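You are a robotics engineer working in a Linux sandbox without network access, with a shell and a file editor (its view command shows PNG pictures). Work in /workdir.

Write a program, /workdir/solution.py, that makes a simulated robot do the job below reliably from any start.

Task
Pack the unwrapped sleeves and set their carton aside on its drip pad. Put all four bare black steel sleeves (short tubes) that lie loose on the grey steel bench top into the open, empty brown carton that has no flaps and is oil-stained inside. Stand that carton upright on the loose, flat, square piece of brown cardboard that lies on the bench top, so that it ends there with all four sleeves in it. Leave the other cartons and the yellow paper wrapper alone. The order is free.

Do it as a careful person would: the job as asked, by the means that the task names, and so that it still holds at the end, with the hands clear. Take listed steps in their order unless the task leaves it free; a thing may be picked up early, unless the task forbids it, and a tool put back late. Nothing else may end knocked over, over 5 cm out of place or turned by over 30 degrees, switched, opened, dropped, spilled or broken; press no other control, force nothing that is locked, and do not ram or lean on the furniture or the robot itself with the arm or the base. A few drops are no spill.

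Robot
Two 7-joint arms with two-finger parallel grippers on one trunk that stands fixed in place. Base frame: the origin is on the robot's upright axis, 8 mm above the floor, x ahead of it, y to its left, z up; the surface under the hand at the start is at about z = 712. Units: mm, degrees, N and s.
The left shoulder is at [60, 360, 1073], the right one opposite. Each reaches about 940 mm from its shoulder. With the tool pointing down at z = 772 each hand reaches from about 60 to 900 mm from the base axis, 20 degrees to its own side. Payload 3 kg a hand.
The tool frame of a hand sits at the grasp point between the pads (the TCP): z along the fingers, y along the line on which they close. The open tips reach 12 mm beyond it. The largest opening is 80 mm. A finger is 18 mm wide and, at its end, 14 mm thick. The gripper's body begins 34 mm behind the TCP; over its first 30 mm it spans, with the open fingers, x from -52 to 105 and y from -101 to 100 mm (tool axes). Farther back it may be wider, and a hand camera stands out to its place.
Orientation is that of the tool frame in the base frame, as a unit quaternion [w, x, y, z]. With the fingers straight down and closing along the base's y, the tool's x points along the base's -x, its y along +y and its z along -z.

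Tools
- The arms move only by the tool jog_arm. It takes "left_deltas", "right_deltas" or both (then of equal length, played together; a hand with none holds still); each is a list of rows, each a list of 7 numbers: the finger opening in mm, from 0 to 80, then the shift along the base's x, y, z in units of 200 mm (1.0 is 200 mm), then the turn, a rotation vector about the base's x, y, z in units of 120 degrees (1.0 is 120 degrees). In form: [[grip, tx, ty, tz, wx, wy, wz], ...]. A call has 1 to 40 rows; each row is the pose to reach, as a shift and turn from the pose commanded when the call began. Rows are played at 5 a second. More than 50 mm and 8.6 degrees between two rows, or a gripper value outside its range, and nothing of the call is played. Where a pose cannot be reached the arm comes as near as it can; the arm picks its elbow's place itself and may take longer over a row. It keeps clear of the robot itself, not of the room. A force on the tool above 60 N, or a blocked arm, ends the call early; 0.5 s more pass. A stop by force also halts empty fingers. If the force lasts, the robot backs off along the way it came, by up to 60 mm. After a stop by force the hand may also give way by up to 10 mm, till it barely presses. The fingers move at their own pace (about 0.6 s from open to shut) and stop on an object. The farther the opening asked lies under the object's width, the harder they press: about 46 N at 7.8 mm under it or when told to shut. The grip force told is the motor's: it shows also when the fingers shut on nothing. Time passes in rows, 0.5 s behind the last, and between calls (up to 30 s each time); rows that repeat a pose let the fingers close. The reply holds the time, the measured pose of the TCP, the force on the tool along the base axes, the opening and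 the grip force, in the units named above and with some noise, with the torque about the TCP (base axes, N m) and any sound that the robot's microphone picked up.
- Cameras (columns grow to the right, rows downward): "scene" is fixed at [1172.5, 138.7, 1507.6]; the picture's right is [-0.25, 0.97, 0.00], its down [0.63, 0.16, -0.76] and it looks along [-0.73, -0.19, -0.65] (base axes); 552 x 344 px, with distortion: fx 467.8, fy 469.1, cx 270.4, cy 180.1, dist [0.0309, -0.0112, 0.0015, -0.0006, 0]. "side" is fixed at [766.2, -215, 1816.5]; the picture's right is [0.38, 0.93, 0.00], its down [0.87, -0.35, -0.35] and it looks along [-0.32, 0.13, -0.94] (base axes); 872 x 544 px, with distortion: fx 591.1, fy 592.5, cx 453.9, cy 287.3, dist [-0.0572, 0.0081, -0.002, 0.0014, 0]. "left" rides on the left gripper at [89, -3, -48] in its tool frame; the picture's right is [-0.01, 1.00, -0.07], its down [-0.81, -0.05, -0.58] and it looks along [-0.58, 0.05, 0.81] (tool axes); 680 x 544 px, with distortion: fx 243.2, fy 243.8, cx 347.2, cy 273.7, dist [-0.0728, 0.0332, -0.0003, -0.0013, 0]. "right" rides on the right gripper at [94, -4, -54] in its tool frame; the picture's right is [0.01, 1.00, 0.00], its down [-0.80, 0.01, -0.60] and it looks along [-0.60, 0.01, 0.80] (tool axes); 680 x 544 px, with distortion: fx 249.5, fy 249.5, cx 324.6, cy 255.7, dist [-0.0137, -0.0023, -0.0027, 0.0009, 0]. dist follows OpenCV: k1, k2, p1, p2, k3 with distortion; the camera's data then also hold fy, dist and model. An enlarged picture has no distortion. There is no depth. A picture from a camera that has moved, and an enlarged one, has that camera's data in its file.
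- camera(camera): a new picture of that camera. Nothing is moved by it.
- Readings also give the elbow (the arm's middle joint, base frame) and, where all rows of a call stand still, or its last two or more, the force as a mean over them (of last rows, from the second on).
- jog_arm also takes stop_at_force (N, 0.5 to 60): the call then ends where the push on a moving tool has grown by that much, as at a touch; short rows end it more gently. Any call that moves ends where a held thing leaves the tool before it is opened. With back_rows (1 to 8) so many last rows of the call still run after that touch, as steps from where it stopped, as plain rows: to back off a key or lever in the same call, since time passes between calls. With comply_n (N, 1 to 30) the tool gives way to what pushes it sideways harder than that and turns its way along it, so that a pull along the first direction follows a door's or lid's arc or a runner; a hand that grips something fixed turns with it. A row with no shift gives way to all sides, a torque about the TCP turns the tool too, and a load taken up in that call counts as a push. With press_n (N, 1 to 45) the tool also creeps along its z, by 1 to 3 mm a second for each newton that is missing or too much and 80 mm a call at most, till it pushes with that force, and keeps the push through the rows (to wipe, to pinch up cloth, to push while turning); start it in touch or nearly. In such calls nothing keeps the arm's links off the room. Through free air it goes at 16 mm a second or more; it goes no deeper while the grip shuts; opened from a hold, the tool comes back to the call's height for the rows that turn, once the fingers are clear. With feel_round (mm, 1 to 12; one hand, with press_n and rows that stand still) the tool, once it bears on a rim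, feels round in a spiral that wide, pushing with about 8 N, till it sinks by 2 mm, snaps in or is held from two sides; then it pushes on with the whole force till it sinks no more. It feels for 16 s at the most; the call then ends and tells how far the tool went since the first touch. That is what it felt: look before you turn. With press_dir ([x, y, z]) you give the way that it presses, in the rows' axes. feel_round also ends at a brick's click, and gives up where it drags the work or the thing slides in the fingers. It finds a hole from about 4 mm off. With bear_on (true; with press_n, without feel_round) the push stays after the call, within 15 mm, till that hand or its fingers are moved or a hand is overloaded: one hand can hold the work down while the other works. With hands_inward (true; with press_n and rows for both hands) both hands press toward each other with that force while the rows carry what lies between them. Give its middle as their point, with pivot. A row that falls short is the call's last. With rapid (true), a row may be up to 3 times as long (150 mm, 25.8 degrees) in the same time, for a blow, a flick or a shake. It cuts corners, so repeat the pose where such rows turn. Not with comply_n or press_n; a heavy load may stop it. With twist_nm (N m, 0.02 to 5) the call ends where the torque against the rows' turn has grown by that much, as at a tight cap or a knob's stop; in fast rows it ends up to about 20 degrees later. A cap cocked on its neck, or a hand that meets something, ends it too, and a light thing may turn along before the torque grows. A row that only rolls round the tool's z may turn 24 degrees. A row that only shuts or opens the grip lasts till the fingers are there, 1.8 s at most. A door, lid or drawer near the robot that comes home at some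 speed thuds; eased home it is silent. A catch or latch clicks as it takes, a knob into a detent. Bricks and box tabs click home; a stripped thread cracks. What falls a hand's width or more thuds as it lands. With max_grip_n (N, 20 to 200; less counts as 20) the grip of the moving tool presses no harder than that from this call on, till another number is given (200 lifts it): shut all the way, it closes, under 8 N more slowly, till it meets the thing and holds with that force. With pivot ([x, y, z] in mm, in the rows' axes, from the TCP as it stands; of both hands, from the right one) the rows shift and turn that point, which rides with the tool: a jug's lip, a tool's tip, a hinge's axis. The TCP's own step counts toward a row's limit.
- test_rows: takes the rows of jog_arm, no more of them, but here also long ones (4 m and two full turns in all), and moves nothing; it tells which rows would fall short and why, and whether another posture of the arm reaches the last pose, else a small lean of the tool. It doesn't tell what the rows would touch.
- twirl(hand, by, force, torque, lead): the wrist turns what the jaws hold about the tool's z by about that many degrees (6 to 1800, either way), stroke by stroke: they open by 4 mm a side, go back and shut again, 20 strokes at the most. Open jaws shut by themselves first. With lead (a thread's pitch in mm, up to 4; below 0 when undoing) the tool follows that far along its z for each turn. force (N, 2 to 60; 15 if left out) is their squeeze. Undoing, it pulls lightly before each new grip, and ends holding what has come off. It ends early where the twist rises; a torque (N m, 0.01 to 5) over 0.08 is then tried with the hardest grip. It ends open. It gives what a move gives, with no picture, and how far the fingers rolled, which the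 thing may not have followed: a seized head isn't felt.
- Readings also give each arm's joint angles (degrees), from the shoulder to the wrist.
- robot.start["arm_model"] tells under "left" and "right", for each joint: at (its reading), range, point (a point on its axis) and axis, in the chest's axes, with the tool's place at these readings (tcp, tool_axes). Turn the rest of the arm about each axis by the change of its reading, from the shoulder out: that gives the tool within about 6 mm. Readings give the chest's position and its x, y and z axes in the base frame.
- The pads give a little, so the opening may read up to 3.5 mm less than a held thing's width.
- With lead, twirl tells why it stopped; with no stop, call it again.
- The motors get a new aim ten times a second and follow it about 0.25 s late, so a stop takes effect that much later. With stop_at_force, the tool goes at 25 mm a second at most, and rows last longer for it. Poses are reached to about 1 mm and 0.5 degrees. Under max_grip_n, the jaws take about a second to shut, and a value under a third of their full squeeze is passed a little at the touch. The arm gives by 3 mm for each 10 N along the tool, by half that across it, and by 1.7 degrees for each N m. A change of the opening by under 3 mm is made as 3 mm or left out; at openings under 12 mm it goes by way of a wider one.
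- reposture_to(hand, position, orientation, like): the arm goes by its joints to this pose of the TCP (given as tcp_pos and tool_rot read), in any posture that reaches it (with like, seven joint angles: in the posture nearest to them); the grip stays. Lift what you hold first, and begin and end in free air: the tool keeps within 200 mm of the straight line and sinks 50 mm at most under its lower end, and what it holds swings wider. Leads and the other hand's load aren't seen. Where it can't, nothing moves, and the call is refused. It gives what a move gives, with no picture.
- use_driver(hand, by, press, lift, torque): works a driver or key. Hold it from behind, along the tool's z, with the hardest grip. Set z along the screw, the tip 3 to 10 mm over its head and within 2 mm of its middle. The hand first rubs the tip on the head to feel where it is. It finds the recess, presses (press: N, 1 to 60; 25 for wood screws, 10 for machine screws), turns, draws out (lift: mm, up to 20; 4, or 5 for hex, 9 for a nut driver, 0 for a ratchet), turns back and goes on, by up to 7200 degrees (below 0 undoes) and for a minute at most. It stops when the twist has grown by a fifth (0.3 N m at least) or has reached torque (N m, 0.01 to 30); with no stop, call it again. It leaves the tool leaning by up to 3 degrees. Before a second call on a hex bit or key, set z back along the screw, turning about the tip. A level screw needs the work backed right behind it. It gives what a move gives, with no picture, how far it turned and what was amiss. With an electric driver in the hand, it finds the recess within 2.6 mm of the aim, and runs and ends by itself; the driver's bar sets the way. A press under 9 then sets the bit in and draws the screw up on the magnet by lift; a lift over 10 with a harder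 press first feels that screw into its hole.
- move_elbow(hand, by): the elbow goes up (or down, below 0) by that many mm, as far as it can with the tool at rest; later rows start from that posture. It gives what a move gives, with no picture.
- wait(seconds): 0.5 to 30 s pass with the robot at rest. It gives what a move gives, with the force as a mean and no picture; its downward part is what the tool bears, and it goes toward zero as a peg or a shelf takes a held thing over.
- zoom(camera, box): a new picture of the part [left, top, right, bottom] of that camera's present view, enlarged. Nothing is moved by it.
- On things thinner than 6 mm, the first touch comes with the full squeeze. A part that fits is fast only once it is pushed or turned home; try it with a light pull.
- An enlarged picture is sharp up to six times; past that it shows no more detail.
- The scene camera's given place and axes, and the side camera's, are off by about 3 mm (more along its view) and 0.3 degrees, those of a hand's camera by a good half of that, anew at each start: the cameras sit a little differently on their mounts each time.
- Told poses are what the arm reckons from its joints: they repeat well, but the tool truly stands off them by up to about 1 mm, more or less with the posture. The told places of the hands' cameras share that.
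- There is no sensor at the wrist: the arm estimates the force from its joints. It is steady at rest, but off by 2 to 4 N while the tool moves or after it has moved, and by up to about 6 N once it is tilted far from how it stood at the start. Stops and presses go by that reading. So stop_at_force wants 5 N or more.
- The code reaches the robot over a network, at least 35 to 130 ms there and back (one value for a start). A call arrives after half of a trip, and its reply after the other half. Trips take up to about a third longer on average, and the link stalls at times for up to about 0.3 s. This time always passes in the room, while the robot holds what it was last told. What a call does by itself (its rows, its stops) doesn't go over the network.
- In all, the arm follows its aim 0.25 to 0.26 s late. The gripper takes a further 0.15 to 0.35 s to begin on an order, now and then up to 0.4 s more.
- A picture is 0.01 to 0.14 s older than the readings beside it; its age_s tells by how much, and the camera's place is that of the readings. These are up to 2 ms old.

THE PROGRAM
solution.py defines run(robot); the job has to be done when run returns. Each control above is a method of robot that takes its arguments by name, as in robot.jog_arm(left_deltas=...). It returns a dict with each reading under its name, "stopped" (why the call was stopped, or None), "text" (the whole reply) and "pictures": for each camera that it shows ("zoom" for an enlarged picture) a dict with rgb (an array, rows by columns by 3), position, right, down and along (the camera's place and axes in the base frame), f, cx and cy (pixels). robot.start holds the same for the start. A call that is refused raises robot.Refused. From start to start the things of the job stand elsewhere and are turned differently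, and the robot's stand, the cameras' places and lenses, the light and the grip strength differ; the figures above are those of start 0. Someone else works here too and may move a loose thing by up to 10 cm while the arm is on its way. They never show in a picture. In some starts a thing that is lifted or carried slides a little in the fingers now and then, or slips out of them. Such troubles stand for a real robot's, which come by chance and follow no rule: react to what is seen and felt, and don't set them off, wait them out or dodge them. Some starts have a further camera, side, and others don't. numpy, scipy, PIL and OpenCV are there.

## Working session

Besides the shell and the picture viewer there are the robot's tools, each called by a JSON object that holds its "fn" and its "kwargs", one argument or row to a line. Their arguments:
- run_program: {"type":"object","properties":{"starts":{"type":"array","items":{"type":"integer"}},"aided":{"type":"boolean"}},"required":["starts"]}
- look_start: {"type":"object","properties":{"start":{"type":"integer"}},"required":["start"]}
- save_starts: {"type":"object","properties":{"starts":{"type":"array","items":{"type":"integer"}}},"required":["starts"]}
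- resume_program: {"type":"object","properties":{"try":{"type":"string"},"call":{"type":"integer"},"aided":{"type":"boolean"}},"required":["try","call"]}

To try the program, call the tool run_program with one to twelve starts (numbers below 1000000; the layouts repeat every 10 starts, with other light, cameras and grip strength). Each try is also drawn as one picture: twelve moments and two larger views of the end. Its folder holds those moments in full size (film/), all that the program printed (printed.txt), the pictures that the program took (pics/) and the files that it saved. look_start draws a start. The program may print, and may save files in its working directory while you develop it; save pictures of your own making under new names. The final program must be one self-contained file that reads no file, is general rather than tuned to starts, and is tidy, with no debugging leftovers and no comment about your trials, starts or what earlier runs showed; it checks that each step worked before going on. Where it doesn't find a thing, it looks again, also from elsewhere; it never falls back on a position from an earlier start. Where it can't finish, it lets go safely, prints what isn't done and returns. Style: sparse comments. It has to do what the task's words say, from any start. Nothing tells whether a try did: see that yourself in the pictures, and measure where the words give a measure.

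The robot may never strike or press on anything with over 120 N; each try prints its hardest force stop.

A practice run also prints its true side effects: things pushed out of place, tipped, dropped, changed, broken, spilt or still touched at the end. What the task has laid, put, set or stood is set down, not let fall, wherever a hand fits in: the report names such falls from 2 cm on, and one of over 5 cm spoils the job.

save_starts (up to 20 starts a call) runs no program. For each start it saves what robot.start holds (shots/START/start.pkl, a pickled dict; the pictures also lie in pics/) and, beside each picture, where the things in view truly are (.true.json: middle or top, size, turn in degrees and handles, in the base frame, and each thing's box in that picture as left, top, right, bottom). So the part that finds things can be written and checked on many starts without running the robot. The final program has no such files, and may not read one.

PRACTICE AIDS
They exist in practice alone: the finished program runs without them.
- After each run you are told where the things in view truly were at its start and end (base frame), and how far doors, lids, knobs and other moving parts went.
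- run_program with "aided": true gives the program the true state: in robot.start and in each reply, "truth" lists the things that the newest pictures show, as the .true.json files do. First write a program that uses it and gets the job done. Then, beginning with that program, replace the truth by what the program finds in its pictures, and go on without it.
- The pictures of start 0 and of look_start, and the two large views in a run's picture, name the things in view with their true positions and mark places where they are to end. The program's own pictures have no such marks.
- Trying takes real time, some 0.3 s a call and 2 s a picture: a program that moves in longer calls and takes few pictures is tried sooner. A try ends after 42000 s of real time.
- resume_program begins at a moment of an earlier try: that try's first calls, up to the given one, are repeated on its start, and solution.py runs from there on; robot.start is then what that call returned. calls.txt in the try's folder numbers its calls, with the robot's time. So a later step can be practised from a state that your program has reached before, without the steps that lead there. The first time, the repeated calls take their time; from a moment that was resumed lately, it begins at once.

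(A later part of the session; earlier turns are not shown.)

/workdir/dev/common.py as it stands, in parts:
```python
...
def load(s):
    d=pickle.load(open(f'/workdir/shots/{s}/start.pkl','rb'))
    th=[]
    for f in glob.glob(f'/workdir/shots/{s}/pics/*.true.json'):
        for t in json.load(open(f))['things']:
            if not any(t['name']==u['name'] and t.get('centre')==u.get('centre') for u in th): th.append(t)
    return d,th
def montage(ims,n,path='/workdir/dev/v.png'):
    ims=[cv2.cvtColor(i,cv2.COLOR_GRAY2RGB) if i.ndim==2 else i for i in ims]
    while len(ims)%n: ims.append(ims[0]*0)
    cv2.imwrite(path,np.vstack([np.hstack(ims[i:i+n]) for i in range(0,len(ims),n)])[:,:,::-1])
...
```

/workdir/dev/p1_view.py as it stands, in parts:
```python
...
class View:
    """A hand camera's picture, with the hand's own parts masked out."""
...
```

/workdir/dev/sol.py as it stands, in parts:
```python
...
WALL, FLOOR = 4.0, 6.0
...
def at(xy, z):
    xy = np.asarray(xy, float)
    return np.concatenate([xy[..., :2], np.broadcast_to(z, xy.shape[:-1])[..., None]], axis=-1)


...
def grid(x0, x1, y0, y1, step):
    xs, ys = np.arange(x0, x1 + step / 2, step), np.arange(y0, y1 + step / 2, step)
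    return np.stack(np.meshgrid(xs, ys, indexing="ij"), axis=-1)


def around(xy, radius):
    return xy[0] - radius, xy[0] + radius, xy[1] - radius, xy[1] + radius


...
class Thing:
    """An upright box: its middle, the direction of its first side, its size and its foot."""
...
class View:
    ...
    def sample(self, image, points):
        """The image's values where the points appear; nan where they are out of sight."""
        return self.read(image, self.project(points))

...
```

```bash
cd /workdir/dev; cat p6_job.py; cat dbg.py common.py
```

```text
# ---------------------------------------------------------------- the job

class Job:
    def __init__(self, robot):
        readings = dict(robot.start)
        self.arms = [Arm(robot, name, readings) for name in ("left", "right")]
        self.bench = BENCH_ABOUT
        self.carton = self.pad = self.space = self.packer = self.firm = None
        self.loose, self.packed, self.dismissed = [], [], []
        self.inspected = False

    @property
    def travel_height(self):
        return self.bench + TRAVEL

    def park(self, arm):
        rest = Pose(np.array([380.0, 470.0 * arm.side, self.bench + 380]), 0.0)
        if np.linalg.norm(arm.pose.pos - rest.pos) > 30:
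            arm.travel(rest, self.travel_height)

    def go(self, arm, pose, speed=200.0):
        for other in self.arms:
            if other is not arm:
                self.park(other)
        return arm.travel(pose, self.travel_height, speed)

    def look_from(self, arm, xy, height, yaw, pitch=0.0):
        if arm.grip > 0:
            arm.grip = 80.0
        self.go(arm, arm.viewpoint(at(xy, self.bench + height), yaw, pitch))
        return arm.look()

    def nearest_arm(self, xy):
        return min(self.arms, key=lambda arm: abs(apart(xy, arm.shoulder) - 480))

    def carve(self, views):
        for view in views:
            self.space.carve(view, self.carton, self.pad)

    # ---- finding things

    def overview(self, stations):
        views = []
        for arm in self.arms:
            views += [self.look_from(arm, (x, y * arm.side), height, -yaw * arm.side, 15)
                      for x, y, height, yaw in stations]
        return views

    def survey(self):
        views = []
        for stations in STATIONS:
            views += self.overview(stations)
            for some in (views, views[-2 * len(stations):]):
                carton = find_box(some, CARTON_SIZE, BENCH_ABOUT, (4, 4, 3, 20))
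                pad = carton and find_box(some, PAD_SIZE, carton.foot, (4, 4, 0.01, 4), hiding=[carton])
                if pad:
                    return self.adopt(some, carton, pad)
        raise Trouble("the carton and its pad were not both found")

    def adopt(self, views, carton, pad):
        self.bench = (carton.foot + pad.foot) / 2
        self.carton, self.pad = replace(carton, foot=self.bench), replace(pad, foot=self.bench)
        self.packer = min(self.arms, key=lambda arm: apart(pad.xy, arm.shoulder))
        self.space = Space(self.bench)
        self.note_sleeves(views)
        self.firm = replace(self.carton)

    def note_sleeves(self, views):
        self.carve(views)
        self.loose = []
        for _, sleeve in find_sleeves(views, self.bench):
            if self.plausible(sleeve) and all(apart(sleeve.xy, xy) > 25 for xy in self.dismissed):
                self.loose.append(sleeve)

    def plausible(self, sleeve):
        return (self.carton.outside(sleeve.xy) > 0
                and self.space.clearance(at([sleeve.xy], sleeve.top))[0] > -25)

    def search(self):
        for stations in STATIONS:
            self.note_sleeves(self.overview(stations))
            if self.loose:
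                return
        raise Trouble("no further sleeve was found")

    def refit_carton(self, views, guess):
        doubt = (0.01, 0.01, 0.01, 2)
        carton = (fit_box(views, guess, doubt)
                  or find_box(views, guess.size, guess.foot, doubt, around(guess.xy, 330)))
        if carton:
            self.carton = replace(carton, size=guess.size, foot=guess.foot,
                                  yaw=guess.yaw + wrap(carton.yaw - guess.yaw, 180))
        return bool(carton)

    def find_carton(self):
        guess = self.carton
        view = self.look_from(self.packer, guess.xy - (60, 0), 480, 0, 20)
        if not (self.refit_carton([view], guess)
                or any(self.refit_carton(self.overview(s), guess) for s in STATIONS)):
            raise Trouble("the carton was lost from sight")

    def corner_views(self):
        arm, carton = self.packer, self.carton
        corners = carton.outline(60)
        pair = min((corners[::2], corners[1::2]), key=lambda p: max(apart(c, arm.shoulder) for c in p))
        return [self.look_from(arm, xy, 350, np.degrees(np.arctan2(*(carton.xy - xy)[::-1])))
                for xy in pair]

    def inspect(self):
        """Looks at the carton from two opposite corners, to see how it stands to the pad."""
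        views = self.corner_views()
        if not self.refit_carton(views, self.carton):
            self.find_carton()
            views = self.corner_views()
        self.track_pad(views)
        on_pad = self.pad.outside(self.carton.xy) < 0
        self.carton.foot = self.pad.top if on_pad else self.bench
        self.carve(views)
        self.inspected = True

    def track_pad(self, views):
        """Keeps the pad's place unless bench shows there, or cardboard shows beside the carton."""
        cells = grid(*around(self.pad.xy, 300), 4)
        seen = brown_slice(views, cells, self.pad.top, [self.carton])
        outside = self.pad.outside(cells)
        lost = np.sum((seen < 0.5) & (outside < -6))
        strays = np.sum((seen > 0.5) & (outside > 8) & (outside < 24))
        if lost + strays < 25:
            return
        open_views = [view.without(self.carton.corners(3)) for view in views]
        pad = match_pad(open_views, cells, seen, self.pad)
        if pad:
            self.pad = pad

    def seated(self, slack):
        return (apart(self.carton.xy, self.pad.xy) < slack
                and abs(wrap(self.carton.yaw - self.pad.yaw, 180)) < slack / 2)

    # ---- the carton

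    def pinch_pose(self, carton, wall, hand_turn):
        xy = carton.world(heading(wall) * (carton.half - WALL / 2))
        return Pose(at(xy, carton.top - 24), carton.yaw + wall + hand_turn)

    def plan_carry(self, goal):
        arm, carton, plans = self.packer, self.carton, []
        for cost, stops in carton_routes(carton, goal, self.space):
            for wall, hand_turn in itertools.product((0, 90, 180, 270), (90, -90)):
                start = self.pinch_pose(carton, wall, hand_turn)
                hand_turn += arm.unwound(start).yaw - start.yaw
                poses = self.carry_poses(stops, wall, hand_turn)
                if all(arm.reaches(pose) and pose.pos[0] > AREA[0] + 60 for pose in poses):
                    free = min(self.space.clearance(pose.place(BODY)).min() for pose in poses[::2])
                    plans.append((cost + 40 * max(25 - free, 0) + 120 * (wall % 180 > 0),
                                  stops, wall, hand_turn, poses))
        for _, stops, wall, hand_turn, poses in sorted(plans, key=lambda plan: plan[0]):
            if arm.can_follow(poses[0].level(self.travel_height), *poses[::4], poses[-1]):
                return stops, wall, hand_turn
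        raise Trouble("the carton cannot be carried to its place")

    def carry_poses(self, stops, wall, hand_turn):
        return [self.pinch_pose(box, wall, hand_turn) for box in self.carton_way(stops)]

    def carton_way(self, stops):
        way = [stops[0]]
        for a, b in zip(stops, stops[1:]):
            steps = int(np.ceil((apart(a, b) + 3 * abs(a[2] - b[2])) / 22))
            way += list(np.linspace(a, b, steps + 1)[1:])
        return [replace(self.carton, xy=w[:2], yaw=self.carton.yaw + w[2]) for w in way]

    def move_carton(self, goal, surface):
        """Pinches a wall and stands the carton at the goal; the result is inspected."""
        arm, before = self.packer, self.carton
        stops, wall, hand_turn = self.plan_carry(goal)
        arm.grip = 50.0
        self.go(arm, self.pinch_pose(before, wall, hand_turn).raised(135))
        if not self.refit_carton([arm.look()], before) or apart(before.xy, self.carton.xy) > 12:
            return self.inspect()
        stops[0, :2] = self.carton.xy
        stops[3:, 2] += before.yaw - self.carton.yaw
        way, poses = self.carton_way(stops), self.carry_poses(stops, wall, hand_turn)
        over_sleeve = any(box.outside(s.outline()).min() < 20 for box in way for s in self.loose)
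        lift = self.bench + (44 if over_sleeve else 30) - self.carton.foot
        if (arm.move(poses[0].raised(50)) and arm.move(poses[0], feel=8)
                and 1.5 < arm.set_grip(0.0, 45 if self.packed else 30) < 9):
            arm.move(poses[0].raised(lift), speed=50)
            carried = arm.gap > 1.5 and arm.move(*[p.raised(lift) for p in poses[1:]], speed=125)
            if arm.gap > 1.5:
                arm.touch_down(poses[0].pos[2] - self.carton.foot + (surface if carried else self.bench))
            nearest = int(np.argmin([apart(p.pos, arm.pose.pos) + abs(p.yaw - arm.pose.yaw) for p in poses]))
            self.carton = replace(way[nearest], foot=surface if carried else self.bench)
        arm.set_grip(30.0)
        arm.move(arm.pose.raised(60), speed=80)
        self.inspect()

    # ---- the sleeves

    def clearance(self, pose, opening, sleeve=None):
        body, tips = pose.place(BODY), pose.place(fingers(opening))
        points = np.vstack([body, tips])
        others = [distance_to(s, points).min() + 14 for s in self.loose[:SLEEVES]
                  if s is not sleeve and apart(s.xy, pose.pos) < 170]
        return min(self.space.clearance(points).min(), distance_to(self.carton, points).min(),
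                   body[:, 2].min() - self.bench + 4, *others)

    def grasps(self, sleeve, arms, offsets, pitches=(0,), rolls=(0,), skews=(0,)):
        """Ways to take the sleeve, the best first; skewed jaws turn it as they shut."""
        found = []
        for flip, offset, pitch, roll, skew, play in itertools.product(
                (0, 180), offsets, pitches, rolls, skews, (26, 12)):
            cos, sin = heading(abs(skew))
            opening = min((SLEEVE_SIZE[1] + 18 * sin) / cos + play, 80.0)
            yaw = sleeve.yaw + flip
            pose = Pose(at(sleeve.xy - offset * heading(yaw), 0.0), yaw + skew, pitch, roll)
            pose = pose.level(self.bench - pose.place(fingers(opening))[:, 2].min())
            able = [arm for arm in arms if arm.reaches(arm.unwound(pose))]
            free = self.clearance(pose, opening, sleeve) if able else 0.0
            merit = (min(free, 28) + 0.1 * play - 0.05 * abs(offset) - 0.08 * abs(pitch)
                     - 0.4 * abs(roll) - 0.2 * abs(skew))
            for arm in able:
                unwound = arm.unwound(pose)
                effort = abs(unwound.yaw - arm.pose.yaw) / 200 + abs(arm.stretch(pose) - 450) / 200
                found.append(Grasp(arm, unwound, offset, opening, free, merit - effort))
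        return sorted(found, key=lambda grasp: -grasp.merit)

    def feasible(self, grasps, least):
        for grasp in [g for g in grasps if g.clearance > least][:12]:
            if grasp.arm.can_follow(grasp.pose.level(self.travel_height), grasp.pose):
                return grasp
        return None

    def plan_grasp(self, sleeve, slot):
        """A grasp and whether it suits the slot; any other serves to lay the sleeve out anew."""
        grasp = self.feasible(self.grasps(sleeve, [self.packer], [slot.offset]), 18)
        if grasp:
            return grasp, True
        return (self.feasible(self.grasps(sleeve, self.arms, (0, 12, -12)), 25)
                or self.feasible(self.grasps(sleeve, self.arms, (0, 25, -25), (0, -12, 20, 35, 50),
                                             (0,), (0, 18, -18, 36, -36, 52, -52)), 4)), False

    def sighted(self, view, sleeve, radius):
        """The sleeve as this picture shows it, if it lies within radius of where it was."""
        others = [s for s in self.loose[:SLEEVES] if s is not sleeve]
        found = [s for _, s in find_sleeves([view], self.bench, around(sleeve.xy, radius + 70), 1.0, 0.45)
                 if apart(s.xy, sleeve.xy) < radius and self.plausible(s)
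                 and all(apart(s.xy, other.xy) > 15 for other in others)]
        return min(found, key=lambda s: apart(s.xy, sleeve.xy), default=None)

    def examine(self, sleeve, arm, yaw):
        """Measures the sleeve from close above; where it is gone, looks for it from higher up."""
        for height in (250, 420, 250):
            view = self.look_from(arm, sleeve.xy - 0.22 * height * heading(yaw), height, yaw, 8)
            seen = self.sighted(view, sleeve, 140)
            if seen:
                close = apart(seen.xy, sleeve.xy) < 25 and height < 300
                sleeve.xy, sleeve.yaw = seen.xy, seen.yaw
                if close:
                    self.carve([view])
                    return True
            elif height > 300:
                break
        return False

    def scout(self, sleeve):
        """Looks straight down past the edges of whatever stands close to the sleeve."""
        ring = sleeve.xy + 130 * heading(np.arange(0, 360, 15))
        free = self.space.clearance(at(ring, self.bench + 90))
        if free.min() < 5:
            toward = 15 * np.argmin(free)
            arm = self.nearest_arm(sleeve.xy)
            self.carve([self.look_from(arm, sleeve.xy + 170 * heading(angle), 400, angle + 180, 15)
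                        for angle in (toward - 45, toward + 45)])

    def pick(self, sleeve, grasp):
        arm, pose = grasp.arm, grasp.pose
        arm.grip = max(grasp.opening, 60.0)
        if not self.go(arm, pose.level(self.travel_height)):
            return False
        if arm.move(pose.raised(75), speed=120, feel=10 if grasp.clearance < 25 else None):
            seen = self.sighted(arm.look(), sleeve, 10)
            arm.grip = grasp.opening
            if seen and abs(wrap(seen.yaw - sleeve.yaw, 180)) < 12 and abs(arm.touch_down(pose.pos[2])) < 7:
                arm.move(arm.pose.raised(1.5))
                if self.holds(arm, arm.set_grip(0.0)):
                    self.loose.remove(sleeve)
                    return True
                arm.set_grip(grasp.opening)
        arm.move(arm.pose.level(self.travel_height))
        return False

    @staticmethod
    def holds(arm, gap=None):
        return arm.grip == 0 and 0.7 < arm.gap / SLEEVE_SIZE[1] < 1.3

    def lost(self, arm, offset):
        """The sleeve has left the fingers: it is looked for below them."""
        self.loose.insert(0, Slot(arm.pose, arm.pose, offset).sleeve(self.bench))
        arm.move(arm.pose.level(max(self.travel_height, arm.pose.pos[2])), speed=100)
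        arm.set_grip(80.0)
        if self.carton.outside(arm.pose.pos) < 80:
            count = len(self.packed)
            self.look_inside()
            if len(self.packed) > count:
                self.loose.pop(0)

    def free_spot(self):
        """An open place on the bench that both hands reach."""
        cells = self.firm.world(grid(-160, 160, -160, 160, 20)).reshape(-1, 2)
        room = [self.space.clearance(at(cells, self.bench + 50)), self.carton.outside(cells),
                cells[:, 0] - max(self.firm.outline()[:, 0].min() - 80, AREA[0] + 60)]
        room += [s.outside(cells) + 90 for s in self.loose[:SLEEVES]]
        room += [850 - np.linalg.norm(cells - arm.shoulder[:2], axis=1) for arm in self.arms]
        merit = np.minimum(np.min(room, axis=0), 160) - 0.1 * np.linalg.norm(cells - self.firm.xy, axis=1)
        return cells[np.argmax(merit)]

    def lay_out(self, grasp):
        arm = grasp.arm
        spot = self.free_spot()
        poses = [arm.unwound(replace(grasp.pose, yaw=yaw,
                                     pos=at(spot - grasp.offset * heading(yaw), grasp.pose.pos[2])))
                 for yaw in grasp.pose.yaw + np.arange(0, 360, 15)]
        poses.sort(key=lambda p: abs(p.yaw - grasp.pose.yaw) + 1.2 * abs(p.yaw - arm.middle_yaw(p.pos))
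                   - 20 * min(self.clearance(p, 40), 25))
        above = arm.pose.level(self.travel_height)
        pose = next((p for p in poses if arm.reaches(p)
                     and arm.can_follow(above, p.level(self.travel_height), p)), grasp.pose)
        low = [p.raised(45) for p in arm.path([pose], 25, 10)]
        height = low[0].pos[2] if min(self.clearance(p, 24) for p in low) > 25 else self.travel_height
        arm.travel(pose.raised(25), height, 150)
        if self.holds(arm):
            arm.touch_down(pose.pos[2])
        if not self.holds(arm):
            return self.lost(arm, grasp.offset)
        arm.set_grip(40.0)
        self.loose.insert(0, Slot(arm.pose, arm.pose, grasp.offset).sleeve(self.bench))
        arm.move(arm.pose.raised(40), speed=80)

    def note_packed(self, view, expected=()):
        self.packed = [next((e for e in expected if apart(e.xy, s.xy) < 4
                             and abs(wrap(e.yaw - s.yaw, 180)) < 6), s)
                       for s in find_packed(view, self.carton)]

    def look_inside(self, expected=()):
        arm = self.packer
        for _ in range(3):
            before, yaw = self.carton, arm.pose.yaw
            view = self.look_from(arm, before.xy - 55 * heading(yaw), 330, yaw, 12)
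            if not self.refit_carton([view], before):
                self.find_carton()
            elif apart(before.xy, self.carton.xy) < 20:
                return self.note_packed(view, expected)

    def pack(self, grasp, slot):
        """Lowers the held sleeve to the carton's floor; False if it is still in the hand."""
        arm, offset = self.packer, grasp.offset
        for attempt in range(4):
            before = self.carton
            self.go(arm, slot.entry.raised(100), 150)
            if not self.holds(arm):
                break
            view = arm.look()
            _, seen_offset, slant = find_held(view)
            if abs(seen_offset - offset) > 7:
                offset = grasp.offset = seen_offset
            view = view.without(Slot(arm.pose, arm.pose, offset).sleeve(arm.pose.pos[2] - 17).corners(5))
            if not self.refit_carton([view], before):
                self.find_carton()
            if apart(before.xy, self.carton.xy) > 15:
                self.look_inside()
            elif attempt:
                self.note_packed(view)
            slot = choose_slot(arm, self.carton, self.packed, offset)
            if slot is None:
                break
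            self.inspected = False
            floor = self.carton.foot + FLOOR
            inside = slot.entry.level(floor + 52)
            high = np.inf
            if (self.go(arm, slot.entry.raised(90), 150) and arm.move(inside, feel=8)
                    and arm.move(slot.pose.level(floor + 48), feel=8)):
                high = arm.touch_down(floor + TIP + 1.5)
            done = self.holds(arm) and high < (15 if attempt < 2 else 32)
            if done:
                arm.set_grip(30.0)
            if arm.pose.pos[2] < inside.pos[2]:
                arm.move(arm.pose.level(inside.pos[2]), inside, speed=60)
            arm.move(arm.pose.level(self.travel_height), speed=120)
            if done:
                self.look_inside(self.packed + [slot.sleeve(floor)])
                return True
        if self.holds(arm):
            return False
        self.lost(arm, offset)
        return True

    def fetch(self):
        wanted = self.loose[:SLEEVES - len(self.packed)]
        sleeve = min(wanted, key=lambda s: apart(s.xy, self.firm.xy))
        slot = choose_slot(self.packer, self.carton, self.packed)
        if slot is None:
            raise Trouble("the hand does not fit into the carton")
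        likely = ([g for g in self.grasps(sleeve, [self.packer], [slot.offset]) if g.clearance > 0]
                  or self.grasps(sleeve, self.arms, [0]))
        arm, yaw = (likely[0].arm, likely[0].pose.yaw) if likely else (self.nearest_arm(sleeve.xy), 0.0)
        if not self.examine(sleeve, arm, yaw):
            self.loose.remove(sleeve)
            self.dismissed.append(sleeve.xy)
            return
        grasp, suits = self.plan_grasp(sleeve, slot)
        if grasp is None or grasp.clearance < 18 or grasp.pose.pitch:
            self.scout(sleeve)
            grasp, suits = self.plan_grasp(sleeve, slot)
        if grasp is None:
            self.loose.remove(sleeve)
            self.dismissed.append(sleeve.xy)
        elif self.pick(sleeve, grasp) and not (suits and self.pack(grasp, slot)):
            self.lay_out(grasp)

    # ---- the whole

    def work(self):
        self.survey()
        for _ in range(40):
            if not self.seated(20 if self.packed else 12):
                self.move_carton(self.pad, self.pad.top)
                if self.packed:
                    self.look_inside()
            elif len(self.packed) < SLEEVES:
                if self.loose:
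                    self.fetch()
                else:
                    self.search()
            elif not self.inspected:
                self.inspect()
            else:
                return
        raise Trouble("too many attempts failed")

    def withdraw(self):
        for arm in self.arms:
            self.park(arm)


def run(robot):
    job = Job(robot)
    try:
        job.work()
        print("Done: the carton stands on its pad with all four sleeves in it.")
    except (Trouble, robot.Refused) as trouble:
        print(f"Not done: {trouble}; {len(job.packed)} of {SLEEVES} sleeves are in the carton.")
    job.withdraw()


# ======== development only
import pickle as _pk, sys as _sys, time as _time
np.set_printoptions(precision=1, suppress=True, linewidth=200)
_LOG, _OUT, _ST = [], [], {}
def _f(x):
    if isinstance(x, Thing): return f"<{x.xy[0]:.0f},{x.xy[1]:.0f},{x.yaw:.0f} z{x.foot:.0f}>"
    if isinstance(x, Pose): return f"P({x.pos[0]:.0f},{x.pos[1]:.0f},{x.pos[2]:.0f}|{x.yaw:.0f},{x.pitch:.0f},{x.roll:.0f})"
    if isinstance(x, Grasp): return f"G({x.arm.name[0]} {_f(x.pose)} d{x.offset:.0f} o{x.opening:.0f} c{x.clearance:.0f})"
    if isinstance(x, Slot): return f"S({_f(x.pose)} d{x.offset:.0f})"
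    if isinstance(x, Arm): return x.name[0]
    if isinstance(x, (View, Job)): return ""
    if isinstance(x, (list, tuple)): return "[" + " ".join(_f(v) for v in x) + "]"
    if isinstance(x, (float, np.floating)): return f"{x:.2f}"
    return str(x).replace("\n", "")
def _say(*a): _OUT.append(f"{_ST.get('clock', 0):.0f} " + " ".join(str(v) for v in a))
def _trace(owner, name, args=True, after=None):
    fn = getattr(owner, name) if not isinstance(owner, dict) else owner[name]
    def w(*a, **k):
        r = fn(*a, **k)
        _say(name, _f(a) if args else "", "->", _f(r), after(*a) if after else "")
        return r
    owner.__setitem__(name, w) if isinstance(owner, dict) else setattr(owner, name, w)
for _n in ("find_sleeves", "find_packed", "find_held", "choose_slot", "match_pad", "find_box"): _trace(globals(), _n, False)
for _n in ("plan_grasp", "plan_carry", "examine", "pick", "pack", "lay_out", "lost", "scout", "search"): _trace(Job, _n, _n in ("examine", "scout"))
_trace(Job, "refit_carton", False, lambda j, *a: _f(j.carton))
for _n in ("inspect", "survey"): _trace(Job, _n, False, lambda j, *a: _f([j.carton, j.carton.size, j.pad]))
_trace(Arm, "touch_down")
_look = Arm.look
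def _look2(self):
    v = _look(self)
    tags = [_sys._getframe(i).f_code.co_name for i in (1, 2, 3)]
    _LOG.append(dict(tag=tags, hand=self.name, pic=_ST["pic"], pos=self.pose.pos, rot=self.pose.axes, gap=self.gap, truth=_ST["truth"], clock=_ST.get("clock"), carton=_ST["job"].carton and vars(_ST["job"].carton).copy(), pad=_ST["job"].pad and vars(_ST["job"].pad).copy(), bench=_ST["job"].bench))
    T = [f"{t['name'][0]}({t['centre'][0]:.0f},{t['centre'][1]:.0f},{t['centre'][2]:.0f},{t['yaw']:.0f},t{t['tilt']})" for t in _ST["truth"] if t["name"] in ("steel sleeve", "empty carton", "cardboard pad")]
    new = [t for t in T if t not in _ST.setdefault("T", set())]; _ST["T"].update(T)
    _say(f"  pic{len(_LOG) - 1} c{_ST['n']}", self.name[0], tags[0] if tags[0] != "look_from" else tags[1], *new)
    return v
Arm.look = _look2
_init = Job.__init__
def _init2(self, robot): _ST["job"] = self; _init(self, robot)
Job.__init__ = _init2
class _Robot:
    def __init__(self, r): self._r = r; self.start = r.start; self.Refused = r.Refused
    def __getattr__(self, n):
        def call(**k):
            r = getattr(self._r, n)(**k); _ST["n"] = _ST.get("n", 0) + 1
            if "clock" in r: _ST["clock"] = r["clock"]
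            if n == "camera": _ST["pic"] = r["pictures"][k["camera"]]; _ST["truth"] = r.get("truth", [])
            if n == "test_rows" and "would fall short:" in r["text"]: _say("   TEST", r["text"][:230])
            if n == "jog_arm":
                extra = [l[:150] for l in r["text"].split("\n") if not l.startswith(("left_", "right_", "chest", "clock", "left joints", "right joints")) and "changed by as much" not in l]
                who = [_sys._getframe(i).f_code.co_name for i in range(2, 6)]
                if extra or (r["stopped"] and "touch_down" not in who): _say("   JOG", f"c{_ST['n']}", who[2:], (r["stopped"] or "")[:90], extra)
            return r
        return call
_run = run
def run(robot):
    t = _time.process_time()
    try: _run(_Robot(robot))
    finally:
        open("trace.txt", "w").write("\n".join(_OUT) + f"\ncpu {_time.process_time() - t:.0f}\n")
        for e in _LOG: e["pic"] = {k: v for k, v in e["pic"].items() if k != "rgb"}
        _pk.dump(_LOG, open("log.pkl", "wb"))
import pickle, json, glob, numpy as np, cv2
def load(s):
    d=pickle.load(open(f'/workdir/shots/{s}/start.pkl','rb'))
    th=[]
    for f in glob.glob(f'/workdir/shots/{s}/pics/*.true.json'):
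        for t in json.load(open(f))['things']:
            if not any(t['name']==u['name'] and t.get('centre')==u.get('centre') for u in th): th.append(t)
    return d,th
def montage(ims,n,path='/workdir/dev/v.png'):
    ims=[cv2.cvtColor(i,cv2.COLOR_GRAY2RGB) if i.ndim==2 else i for i in ims]
    while len(ims)%n: ims.append(ims[0]*0)
    cv2.imwrite(path,np.vstack([np.hstack(ims[i:i+n]) for i in range(0,len(ims),n)])[:,:,::-1])
S5=[20, 21, 12, 23, 4, 25, 16, 27, 28, 9]
def log5(s): return pickle.load(open(f'/workdir/runs/005_start{s}/log.pkl','rb'))
def things(l):
    import sol
    T=[]
    for e in l:
        for t in e['truth']:
            if 'size' in t and not any(t['name']==q['name'] and np.linalg.norm(np.subtract(t['centre'],q['centre']))<5 for q in T): T.append(t)
    mk=lambda t,dy=0,sz=None: sol.Thing(np.array(t['centre'][:2]),t['yaw']+dy,sz or tuple(t['size']),t['foot_top_z'][0])
    g=lambda n:[t for t in T if t['name']==n]
    return ([mk(t) for t in g('empty carton')]+[None])[0],([mk(t,90,(200,225,5)) for t in g('cardboard pad')]+[None])[0],[mk(t) for t in g('steel sleeve')]
def views(l):
    import sol
    return [sol.View(e['pic'],e['pos'],e['rot'],e['gap']) for e in l]
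np.set_printoptions(precision=2,suppress=True,linewidth=200)
```

```bash
cd /workdir/runs/006_start30; ls | head -30; ls pics | wc -l; cut -c1-260 trace.txt | head -150
```

```text
calls.txt
film
film.png
log.pkl
pics
printed.txt
solution.py
trace.txt
284
4   pic0 c3 l overview s(447,319,724,2,t0) e(558,-23,769,-178,t0) s(345,112,724,-6,t0) s(644,166,724,-92,t0) s(542,164,724,-53,t0) c(543,-351,714,178,t0)
10   pic1 c5 l overview
12   pic2 c7 l overview
20   pic3 c10 r overview
26   pic4 c12 r overview
29   pic5 c14 r overview
29 find_box  -> <559,-23,1 z713> 
29 find_box  -> <542,-350,87 z714> 
29 find_sleeves  -> [[0.71 <542,165,125 z714>] [0.69 <645,165,90 z714>] [0.63 <348,110,175 z714>] [0.54 <450,318,5 z714>] [0.46 <292,-252,35 z714>] [0.40 <298,-680,95 z714>] [0.35 <310,-215,90 z714>]] 
29 survey  -> None [<559,-23,1 z714> [194.35 225.04 114.54] <542,-350,87 z714>]
29 plan_carry  -> [[[ 558.6  -23.1    0. ] [ 523.9  -43.1    0. ] [ 535.  -227.1    0. ] [ 542.4 -349.8   86.1] [ 542.4 -349.8   86.1]] 180 -90.00] 
36   pic6 c17 r move_carton
36 refit_carton  -> True <558,-23,2 z714>
55 touch_down [r 809.12] -> 0.38 
65   pic7 c28 r corner_views e(542,-349,774,-93,t0) c(543,-350,714,178,t0)
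71   pic8 c30 r corner_views
71 refit_carton  -> True <542,-348,87 z719>
71 inspect  -> None [<542,-348,87 z719> [194.35 225.04 114.54] <542,-350,87 z714>]
71 choose_slot  -> S(P(514,-350,833|137,0,0) d25) 
76   pic9 c32 r examine
76 find_sleeves  -> [[0.85 <644,166,88 z714>] [0.80 <542,164,124 z714>] [0.70 <358,112,174 z714>]] 
76 examine [ <542,164,124 z714> r 125.00] -> True 
76 plan_grasp  -> [G(r P(555,143,726|124,0,0) d25 o50 c36) True] 
81   pic10 c36 r pick
81 find_sleeves  -> [[0.47 <538,169,126 z714>]] 
87 touch_down [r 725.58] -> -0.98 
89 pick  -> True 
95   pic11 c42 r pack s(516,-331,931,-43,t2)
95 find_held  -> [0.45 31.00 6] 
95 refit_carton  -> True <543,-349,87 z719>
95 choose_slot  -> S(P(515,-344,833|137,0,0) d25) 
108 touch_down [r 738.08] -> -1.28 
115   pic12 c52 r look_inside s(496,-328,735,-43,t2)
115 refit_carton  -> True <543,-348,87 z719>
115 find_packed  -> [<493,-326,135 z725>] 
115 pack  -> True 
115 choose_slot  -> S(P(548,-314,833|82,0,0) d12) 
125   pic13 c55 l examine
125 find_sleeves  -> [[0.84 <646,167,90 z714>] [0.50 <455,304,2 z714>]] 
125 examine [ <646,167,90 z714> l 90.00] -> True 
125 plan_grasp  -> [G(l P(646,167,726|90,0,0) d0 o50 c32) False] 
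130   pic14 c59 l pick
130 find_sleeves  -> [[0.64 <646,171,90 z714>]] 
136 touch_down [l 725.58] -> -1.28 
138 pick  -> True 
147 touch_down [l 725.58] -> -0.18 
150 lay_out  -> None 
150 choose_slot  -> S(P(571,-353,833|-43,0,0) d25) 
158   pic15 c72 r examine s(535,98,724,105,t9)
158 find_sleeves  -> [[0.85 <536,97,104 z714>] [0.71 <358,109,172 z714>] [0.53 <450,298,0 z714>]] 
158 examine [ <536,97,104 z714> r 105.11] -> True 
158 plan_grasp  -> [G(r P(542,73,726|104,0,0) d25 o50 c50) True] 
163   pic16 c76 r pick
163 find_sleeves  -> [[0.53 <534,105,104 z714>]] 
169 touch_down [r 725.58] -> -1.28 
172 pick  -> True 
178   pic17 c82 r pack s(569,-367,929,-43,t10)
178 find_held  -> [0.44 41.00 0] 
178 refit_carton  -> True <541,-349,87 z719>
178 choose_slot  -> S(P(569,-347,833|-43,0,0) d41) 
191 touch_down [r 738.08] -> 1.52 
197   pic18 c92 r look_inside e(543,-349,774,-93,t0) s(587,-366,735,-43,t4)
197 refit_carton  -> True <541,-349,87 z719>
197 find_packed  -> [<493,-329,135 z725>] 
197 pack  -> True 
197 choose_slot  -> S(P(549,-315,833|67,0,0) d12) 
202   pic19 c94 r examine
202 find_sleeves  -> [[0.86 <346,110,174 z714>] [0.66 <444,304,4 z714>] [0.51 <218,71,38 z714>]] 
202 examine [ <346,110,174 z714> r -5.00] -> True 
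202 plan_grasp  -> [G(r P(335,111,726|-6,0,0) d12 o50 c50) True] 
208   pic20 c98 r pick
208 find_sleeves  -> [[0.54 <350,109,174 z714>]] 
214 touch_down [r 725.58] -> -1.38 
217 pick  -> True 
222   pic21 c104 r pack s(546,-317,932,67,t2)
222 find_held  -> [0.39 16.00 -3] 
222 refit_carton  -> True <542,-349,87 z719>
222 choose_slot  -> S(P(550,-316,833|67,0,0) d12) 
235 touch_down [r 738.08] -> 0.22 
242   pic22 c114 r look_inside s(554,-308,735,67,t2) s(587,-368,735,-41,t0) s(497,-328,735,-43,t0)
242 refit_carton  -> True <543,-350,87 z719>
242 find_packed  -> [<495,-327,135 z725> <573,-351,144 z725>] 
242 pack  -> True 
242 choose_slot  -> S(P(538,-384,833|-98,0,0) d12) 
253   pic23 c117 l examine
253 find_sleeves  -> [[0.66 <306,-368,118 z714>] [0.50 <294,-158,114 z714>]] 
257   pic24 c119 l examine
257 find_sleeves  -> [[0.58 <302,-344,120 z714>] [0.50 <178,-134,90 z714>] [0.48 <284,-4,74 z714>] [0.47 <292,-48,112 z714>]] 
262   pic25 c121 l examine
262 find_sleeves  -> [[0.71 <302,-216,106 z714>] [0.56 <292,28,90 z714>]] 
262 examine [ <292,28,90 z714> l 35.00] -> False 
262 choose_slot  -> S(P(538,-384,833|-98,0,0) d12) 
267   pic26 c123 l examine
267 find_sleeves  -> [[0.78 <449,316,2 z714>]] 
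267 examine [ <449,316,2 z714> l 5.00] -> True 
267 plan_grasp  -> [G(l P(449,316,726|2,0,0) d0 o50 c50) False] 
272   pic27 c127 l pick
272 find_sleeves  -> [[0.82 <446,316,2 z714>]] 
278 touch_down [l 725.58] -> -1.08 
281 pick  -> True 
287 touch_down [l 725.58] -> 0.02 
290 lay_out  -> None 
290 choose_slot  -> S(P(538,-384,833|-98,0,0) d12) 
298   pic28 c140 r examine s(533,98,724,-73,t9)
298 find_sleeves  -> [[0.85 <533,98,106 z714>]] 
298 examine [ <533,98,106 z714> r 106.83] -> True 
298 plan_grasp  -> [G(r P(537,87,726|106,0,0) d12 o50 c50) True] 
304   pic29 c144 r pick
304 find_sleeves  -> [[0.62 <532,104,106 z714>]] 
310 touch_down [r 725.58] -> -1.28 
312 pick  -> True 
320   pic30 c150 r pack s(540,-388,931,82,t9)
320 find_held  -> [0.39 20.00 -3] 
320 refit_carton  -> True <541,-348,87 z719>
320 choose_slot  -> S(P(543,-376,833|-93,0,0) d20) 
330 touch_down [r 738.08] -> 15.62 
334   pic31 c158 r pack s(540,-383,931,87,t8) s(554,-308,735,67,t1)
334 find_held  -> [0.44 15.00 0] 
334 refit_carton  -> True <541,-348,87 z719>
334 find_packed  -> [<497,-325,135 z725> <553,-308,63 z725>] 
334 choose_slot  -> S(P(549,-376,833|-68,0,0) d20) 
348 touch_down [r 738.08] -> 19.82 
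352   pic32 c166 r pack s(545,-380,931,112,t9) s(554,-307,735,67,t0)
352 find_held  -> [0.47 18.00 0] 
352 refit_carton  -> True <541,-349,88 z719>
352 find_packed  -> [<495,-329,135 z725> <551,-307,66 z725>] 
352 choose_slot  -> S(P(569,-353,833|-42,0,0) d20) 
366 touch_down [r 738.08] -> 21.72 
372   pic33 c175 r look_inside s(558,-384,735,137,t119) s(555,-307,735,67,t0)
372 refit_carton  -> True <541,-349,87 z719>
372 find_packed  -> [<510,-342,135 z725> <552,-307,66 z725>] 
372 pack  -> True 
372 choose_slot  -> S(P(569,-354,833|-43,0,0) d25) 
379   pic34 c177 r examine
379 find_sleeves  -> [[0.73 <210,-150,96 z714>]] 
383   pic35 c179 r examine
383 find_sleeves  -> [[0.51 <286,-66,116 z714>]] 
387   pic36 c181 r examine
387 find_sleeves  -> [] 
387 examine [ <286,-66,116 z714> r 90.00] -> False 
387 choose_slot  -> S(P(569,-354,833|-43,0,0) d25) 
392    JOG c182 ['travel', 'go']  ['right hand out of reach, approached as far as the arm can: row 8 (row 8: joint 2, 4 at its end (1 is at the shoulder); short by 20.0 mm and 0.0 degree']
392   pic37 c183 r examine
392 find_sleeves  -> [] 
395    JOG c184 ['travel', 'go']  ['right hand out of reach, approached as far as the arm can: row 1 (row 1: joint 2, 4 at its end (1 is at the shoulder); short by 29.0 mm and 0.0 degree']
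395   pic38 c185 r examine
395 find_sleeves  -> [] 
395 examine [ <298,-680,95 z714> r 95.00] -> False 
402   pic39 c188 l overview
407   pic40 c190 l overview
```

```bash
cd /workdir/dev; cat >> common.py <<'EOF'
def runlog(name):
    import os
    from PIL import Image
    d='/workdir/runs/'+name
    l=pickle.load(open(d+'/log.pkl','rb'))
    fs=sorted(f for f in os.listdir(d+'/pics') if f.endswith('.png') and not f.startswith('000_'))
    for e,f in zip(l,fs): e['file']=d+'/pics/'+f
    return l
def view(e):
    import sol
    from PIL import Image
    p=dict(e['pic']); p['rgb']=np.array(Image.open(e['file']).convert('RGB'))
    return sol.View(p,e['pos'],e['rot'],e['gap'])
EOF
python -c "
from common import *
l=runlog('006_start30')
print(len(l), l[11]['file'])
montage([view(l[i]).rgb.astype(np.uint8) for i in (11,17,22,33)],2)
"
```

```text
138 /workdir/runs/006_start30/pics/055_right.png
```

View /workdir/dev/v.png

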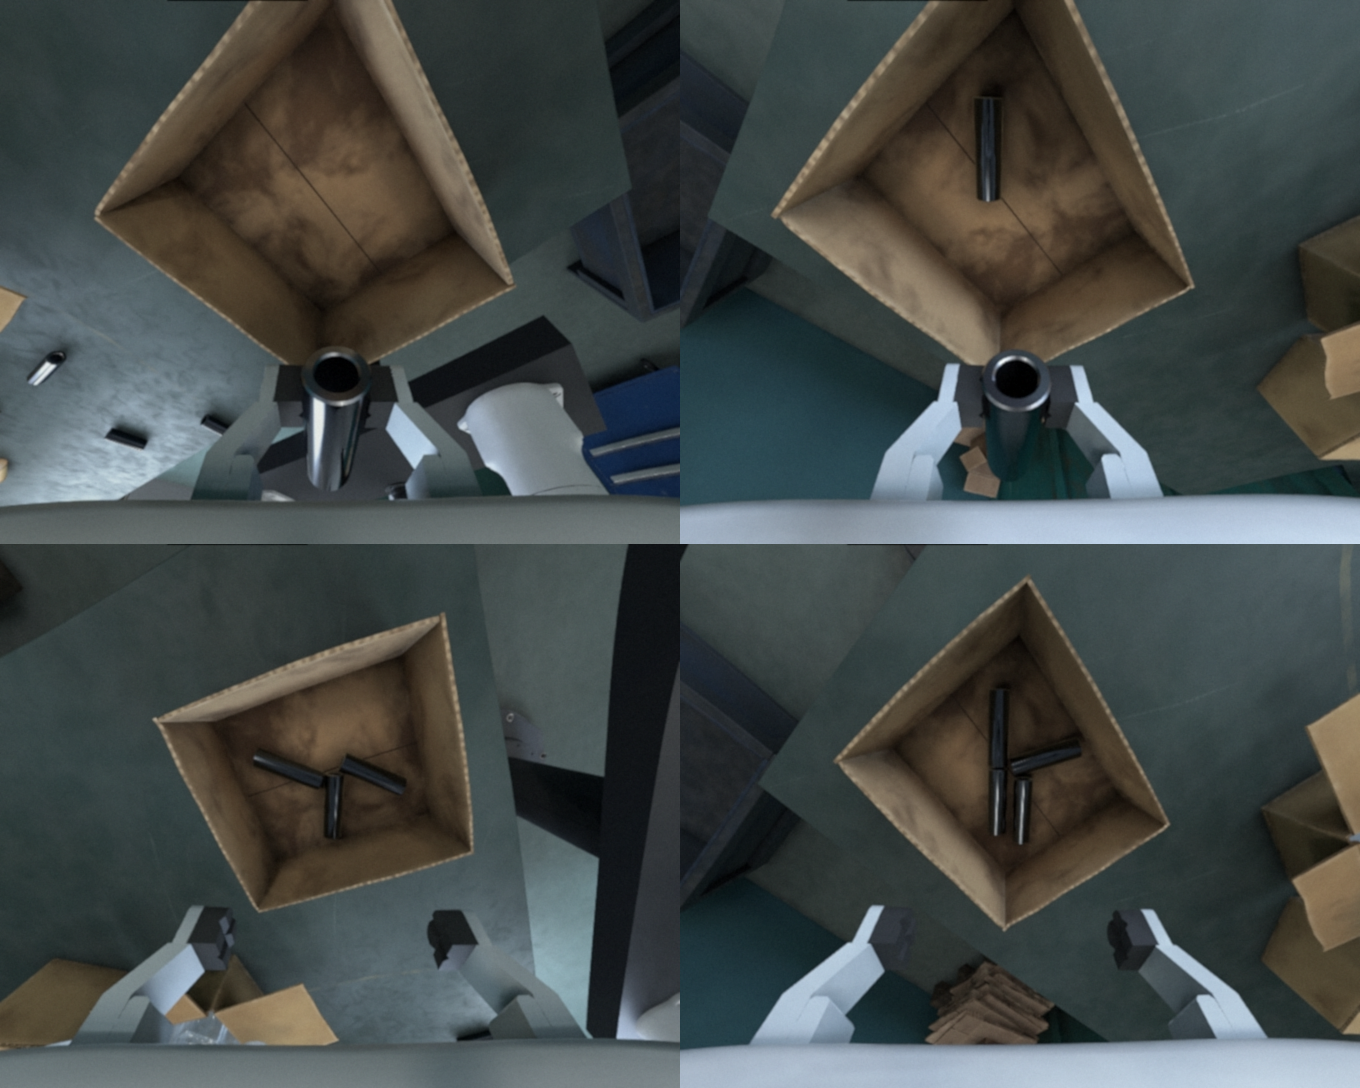

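```bash
cd /workdir/dev; cat > t_pk.py <<'EOF'
from common import *
import sol
from sol import *
l=runlog('006_start30')
ims=[]
for i in (18,22,33,31):
    e=l[i]; v=view(e); c=Thing(**e['carton'])
    cells=grid(*around(c.xy,130),0.8); pts=at(cells,c.foot+FLOOR+12)
    rgb=np.nan_to_num(v.sample(v.rgb,pts)); t=np.nan_to_num(v.sample(v.tint,pts)); r=np.nan_to_num(v.sample(v.redness,pts)); g=np.nan_to_num(v.sample(v.grey,pts))
    ims+=[np.clip(rgb*2,0,255).astype(np.uint8),np.clip(t*200,0,255).astype(np.uint8),np.clip(r*4,0,255).astype(np.uint8),np.clip(160+g*100,0,255).astype(np.uint8)]
montage(ims,4)
EOF
python t_pk.py
```

```text
(no output)
```

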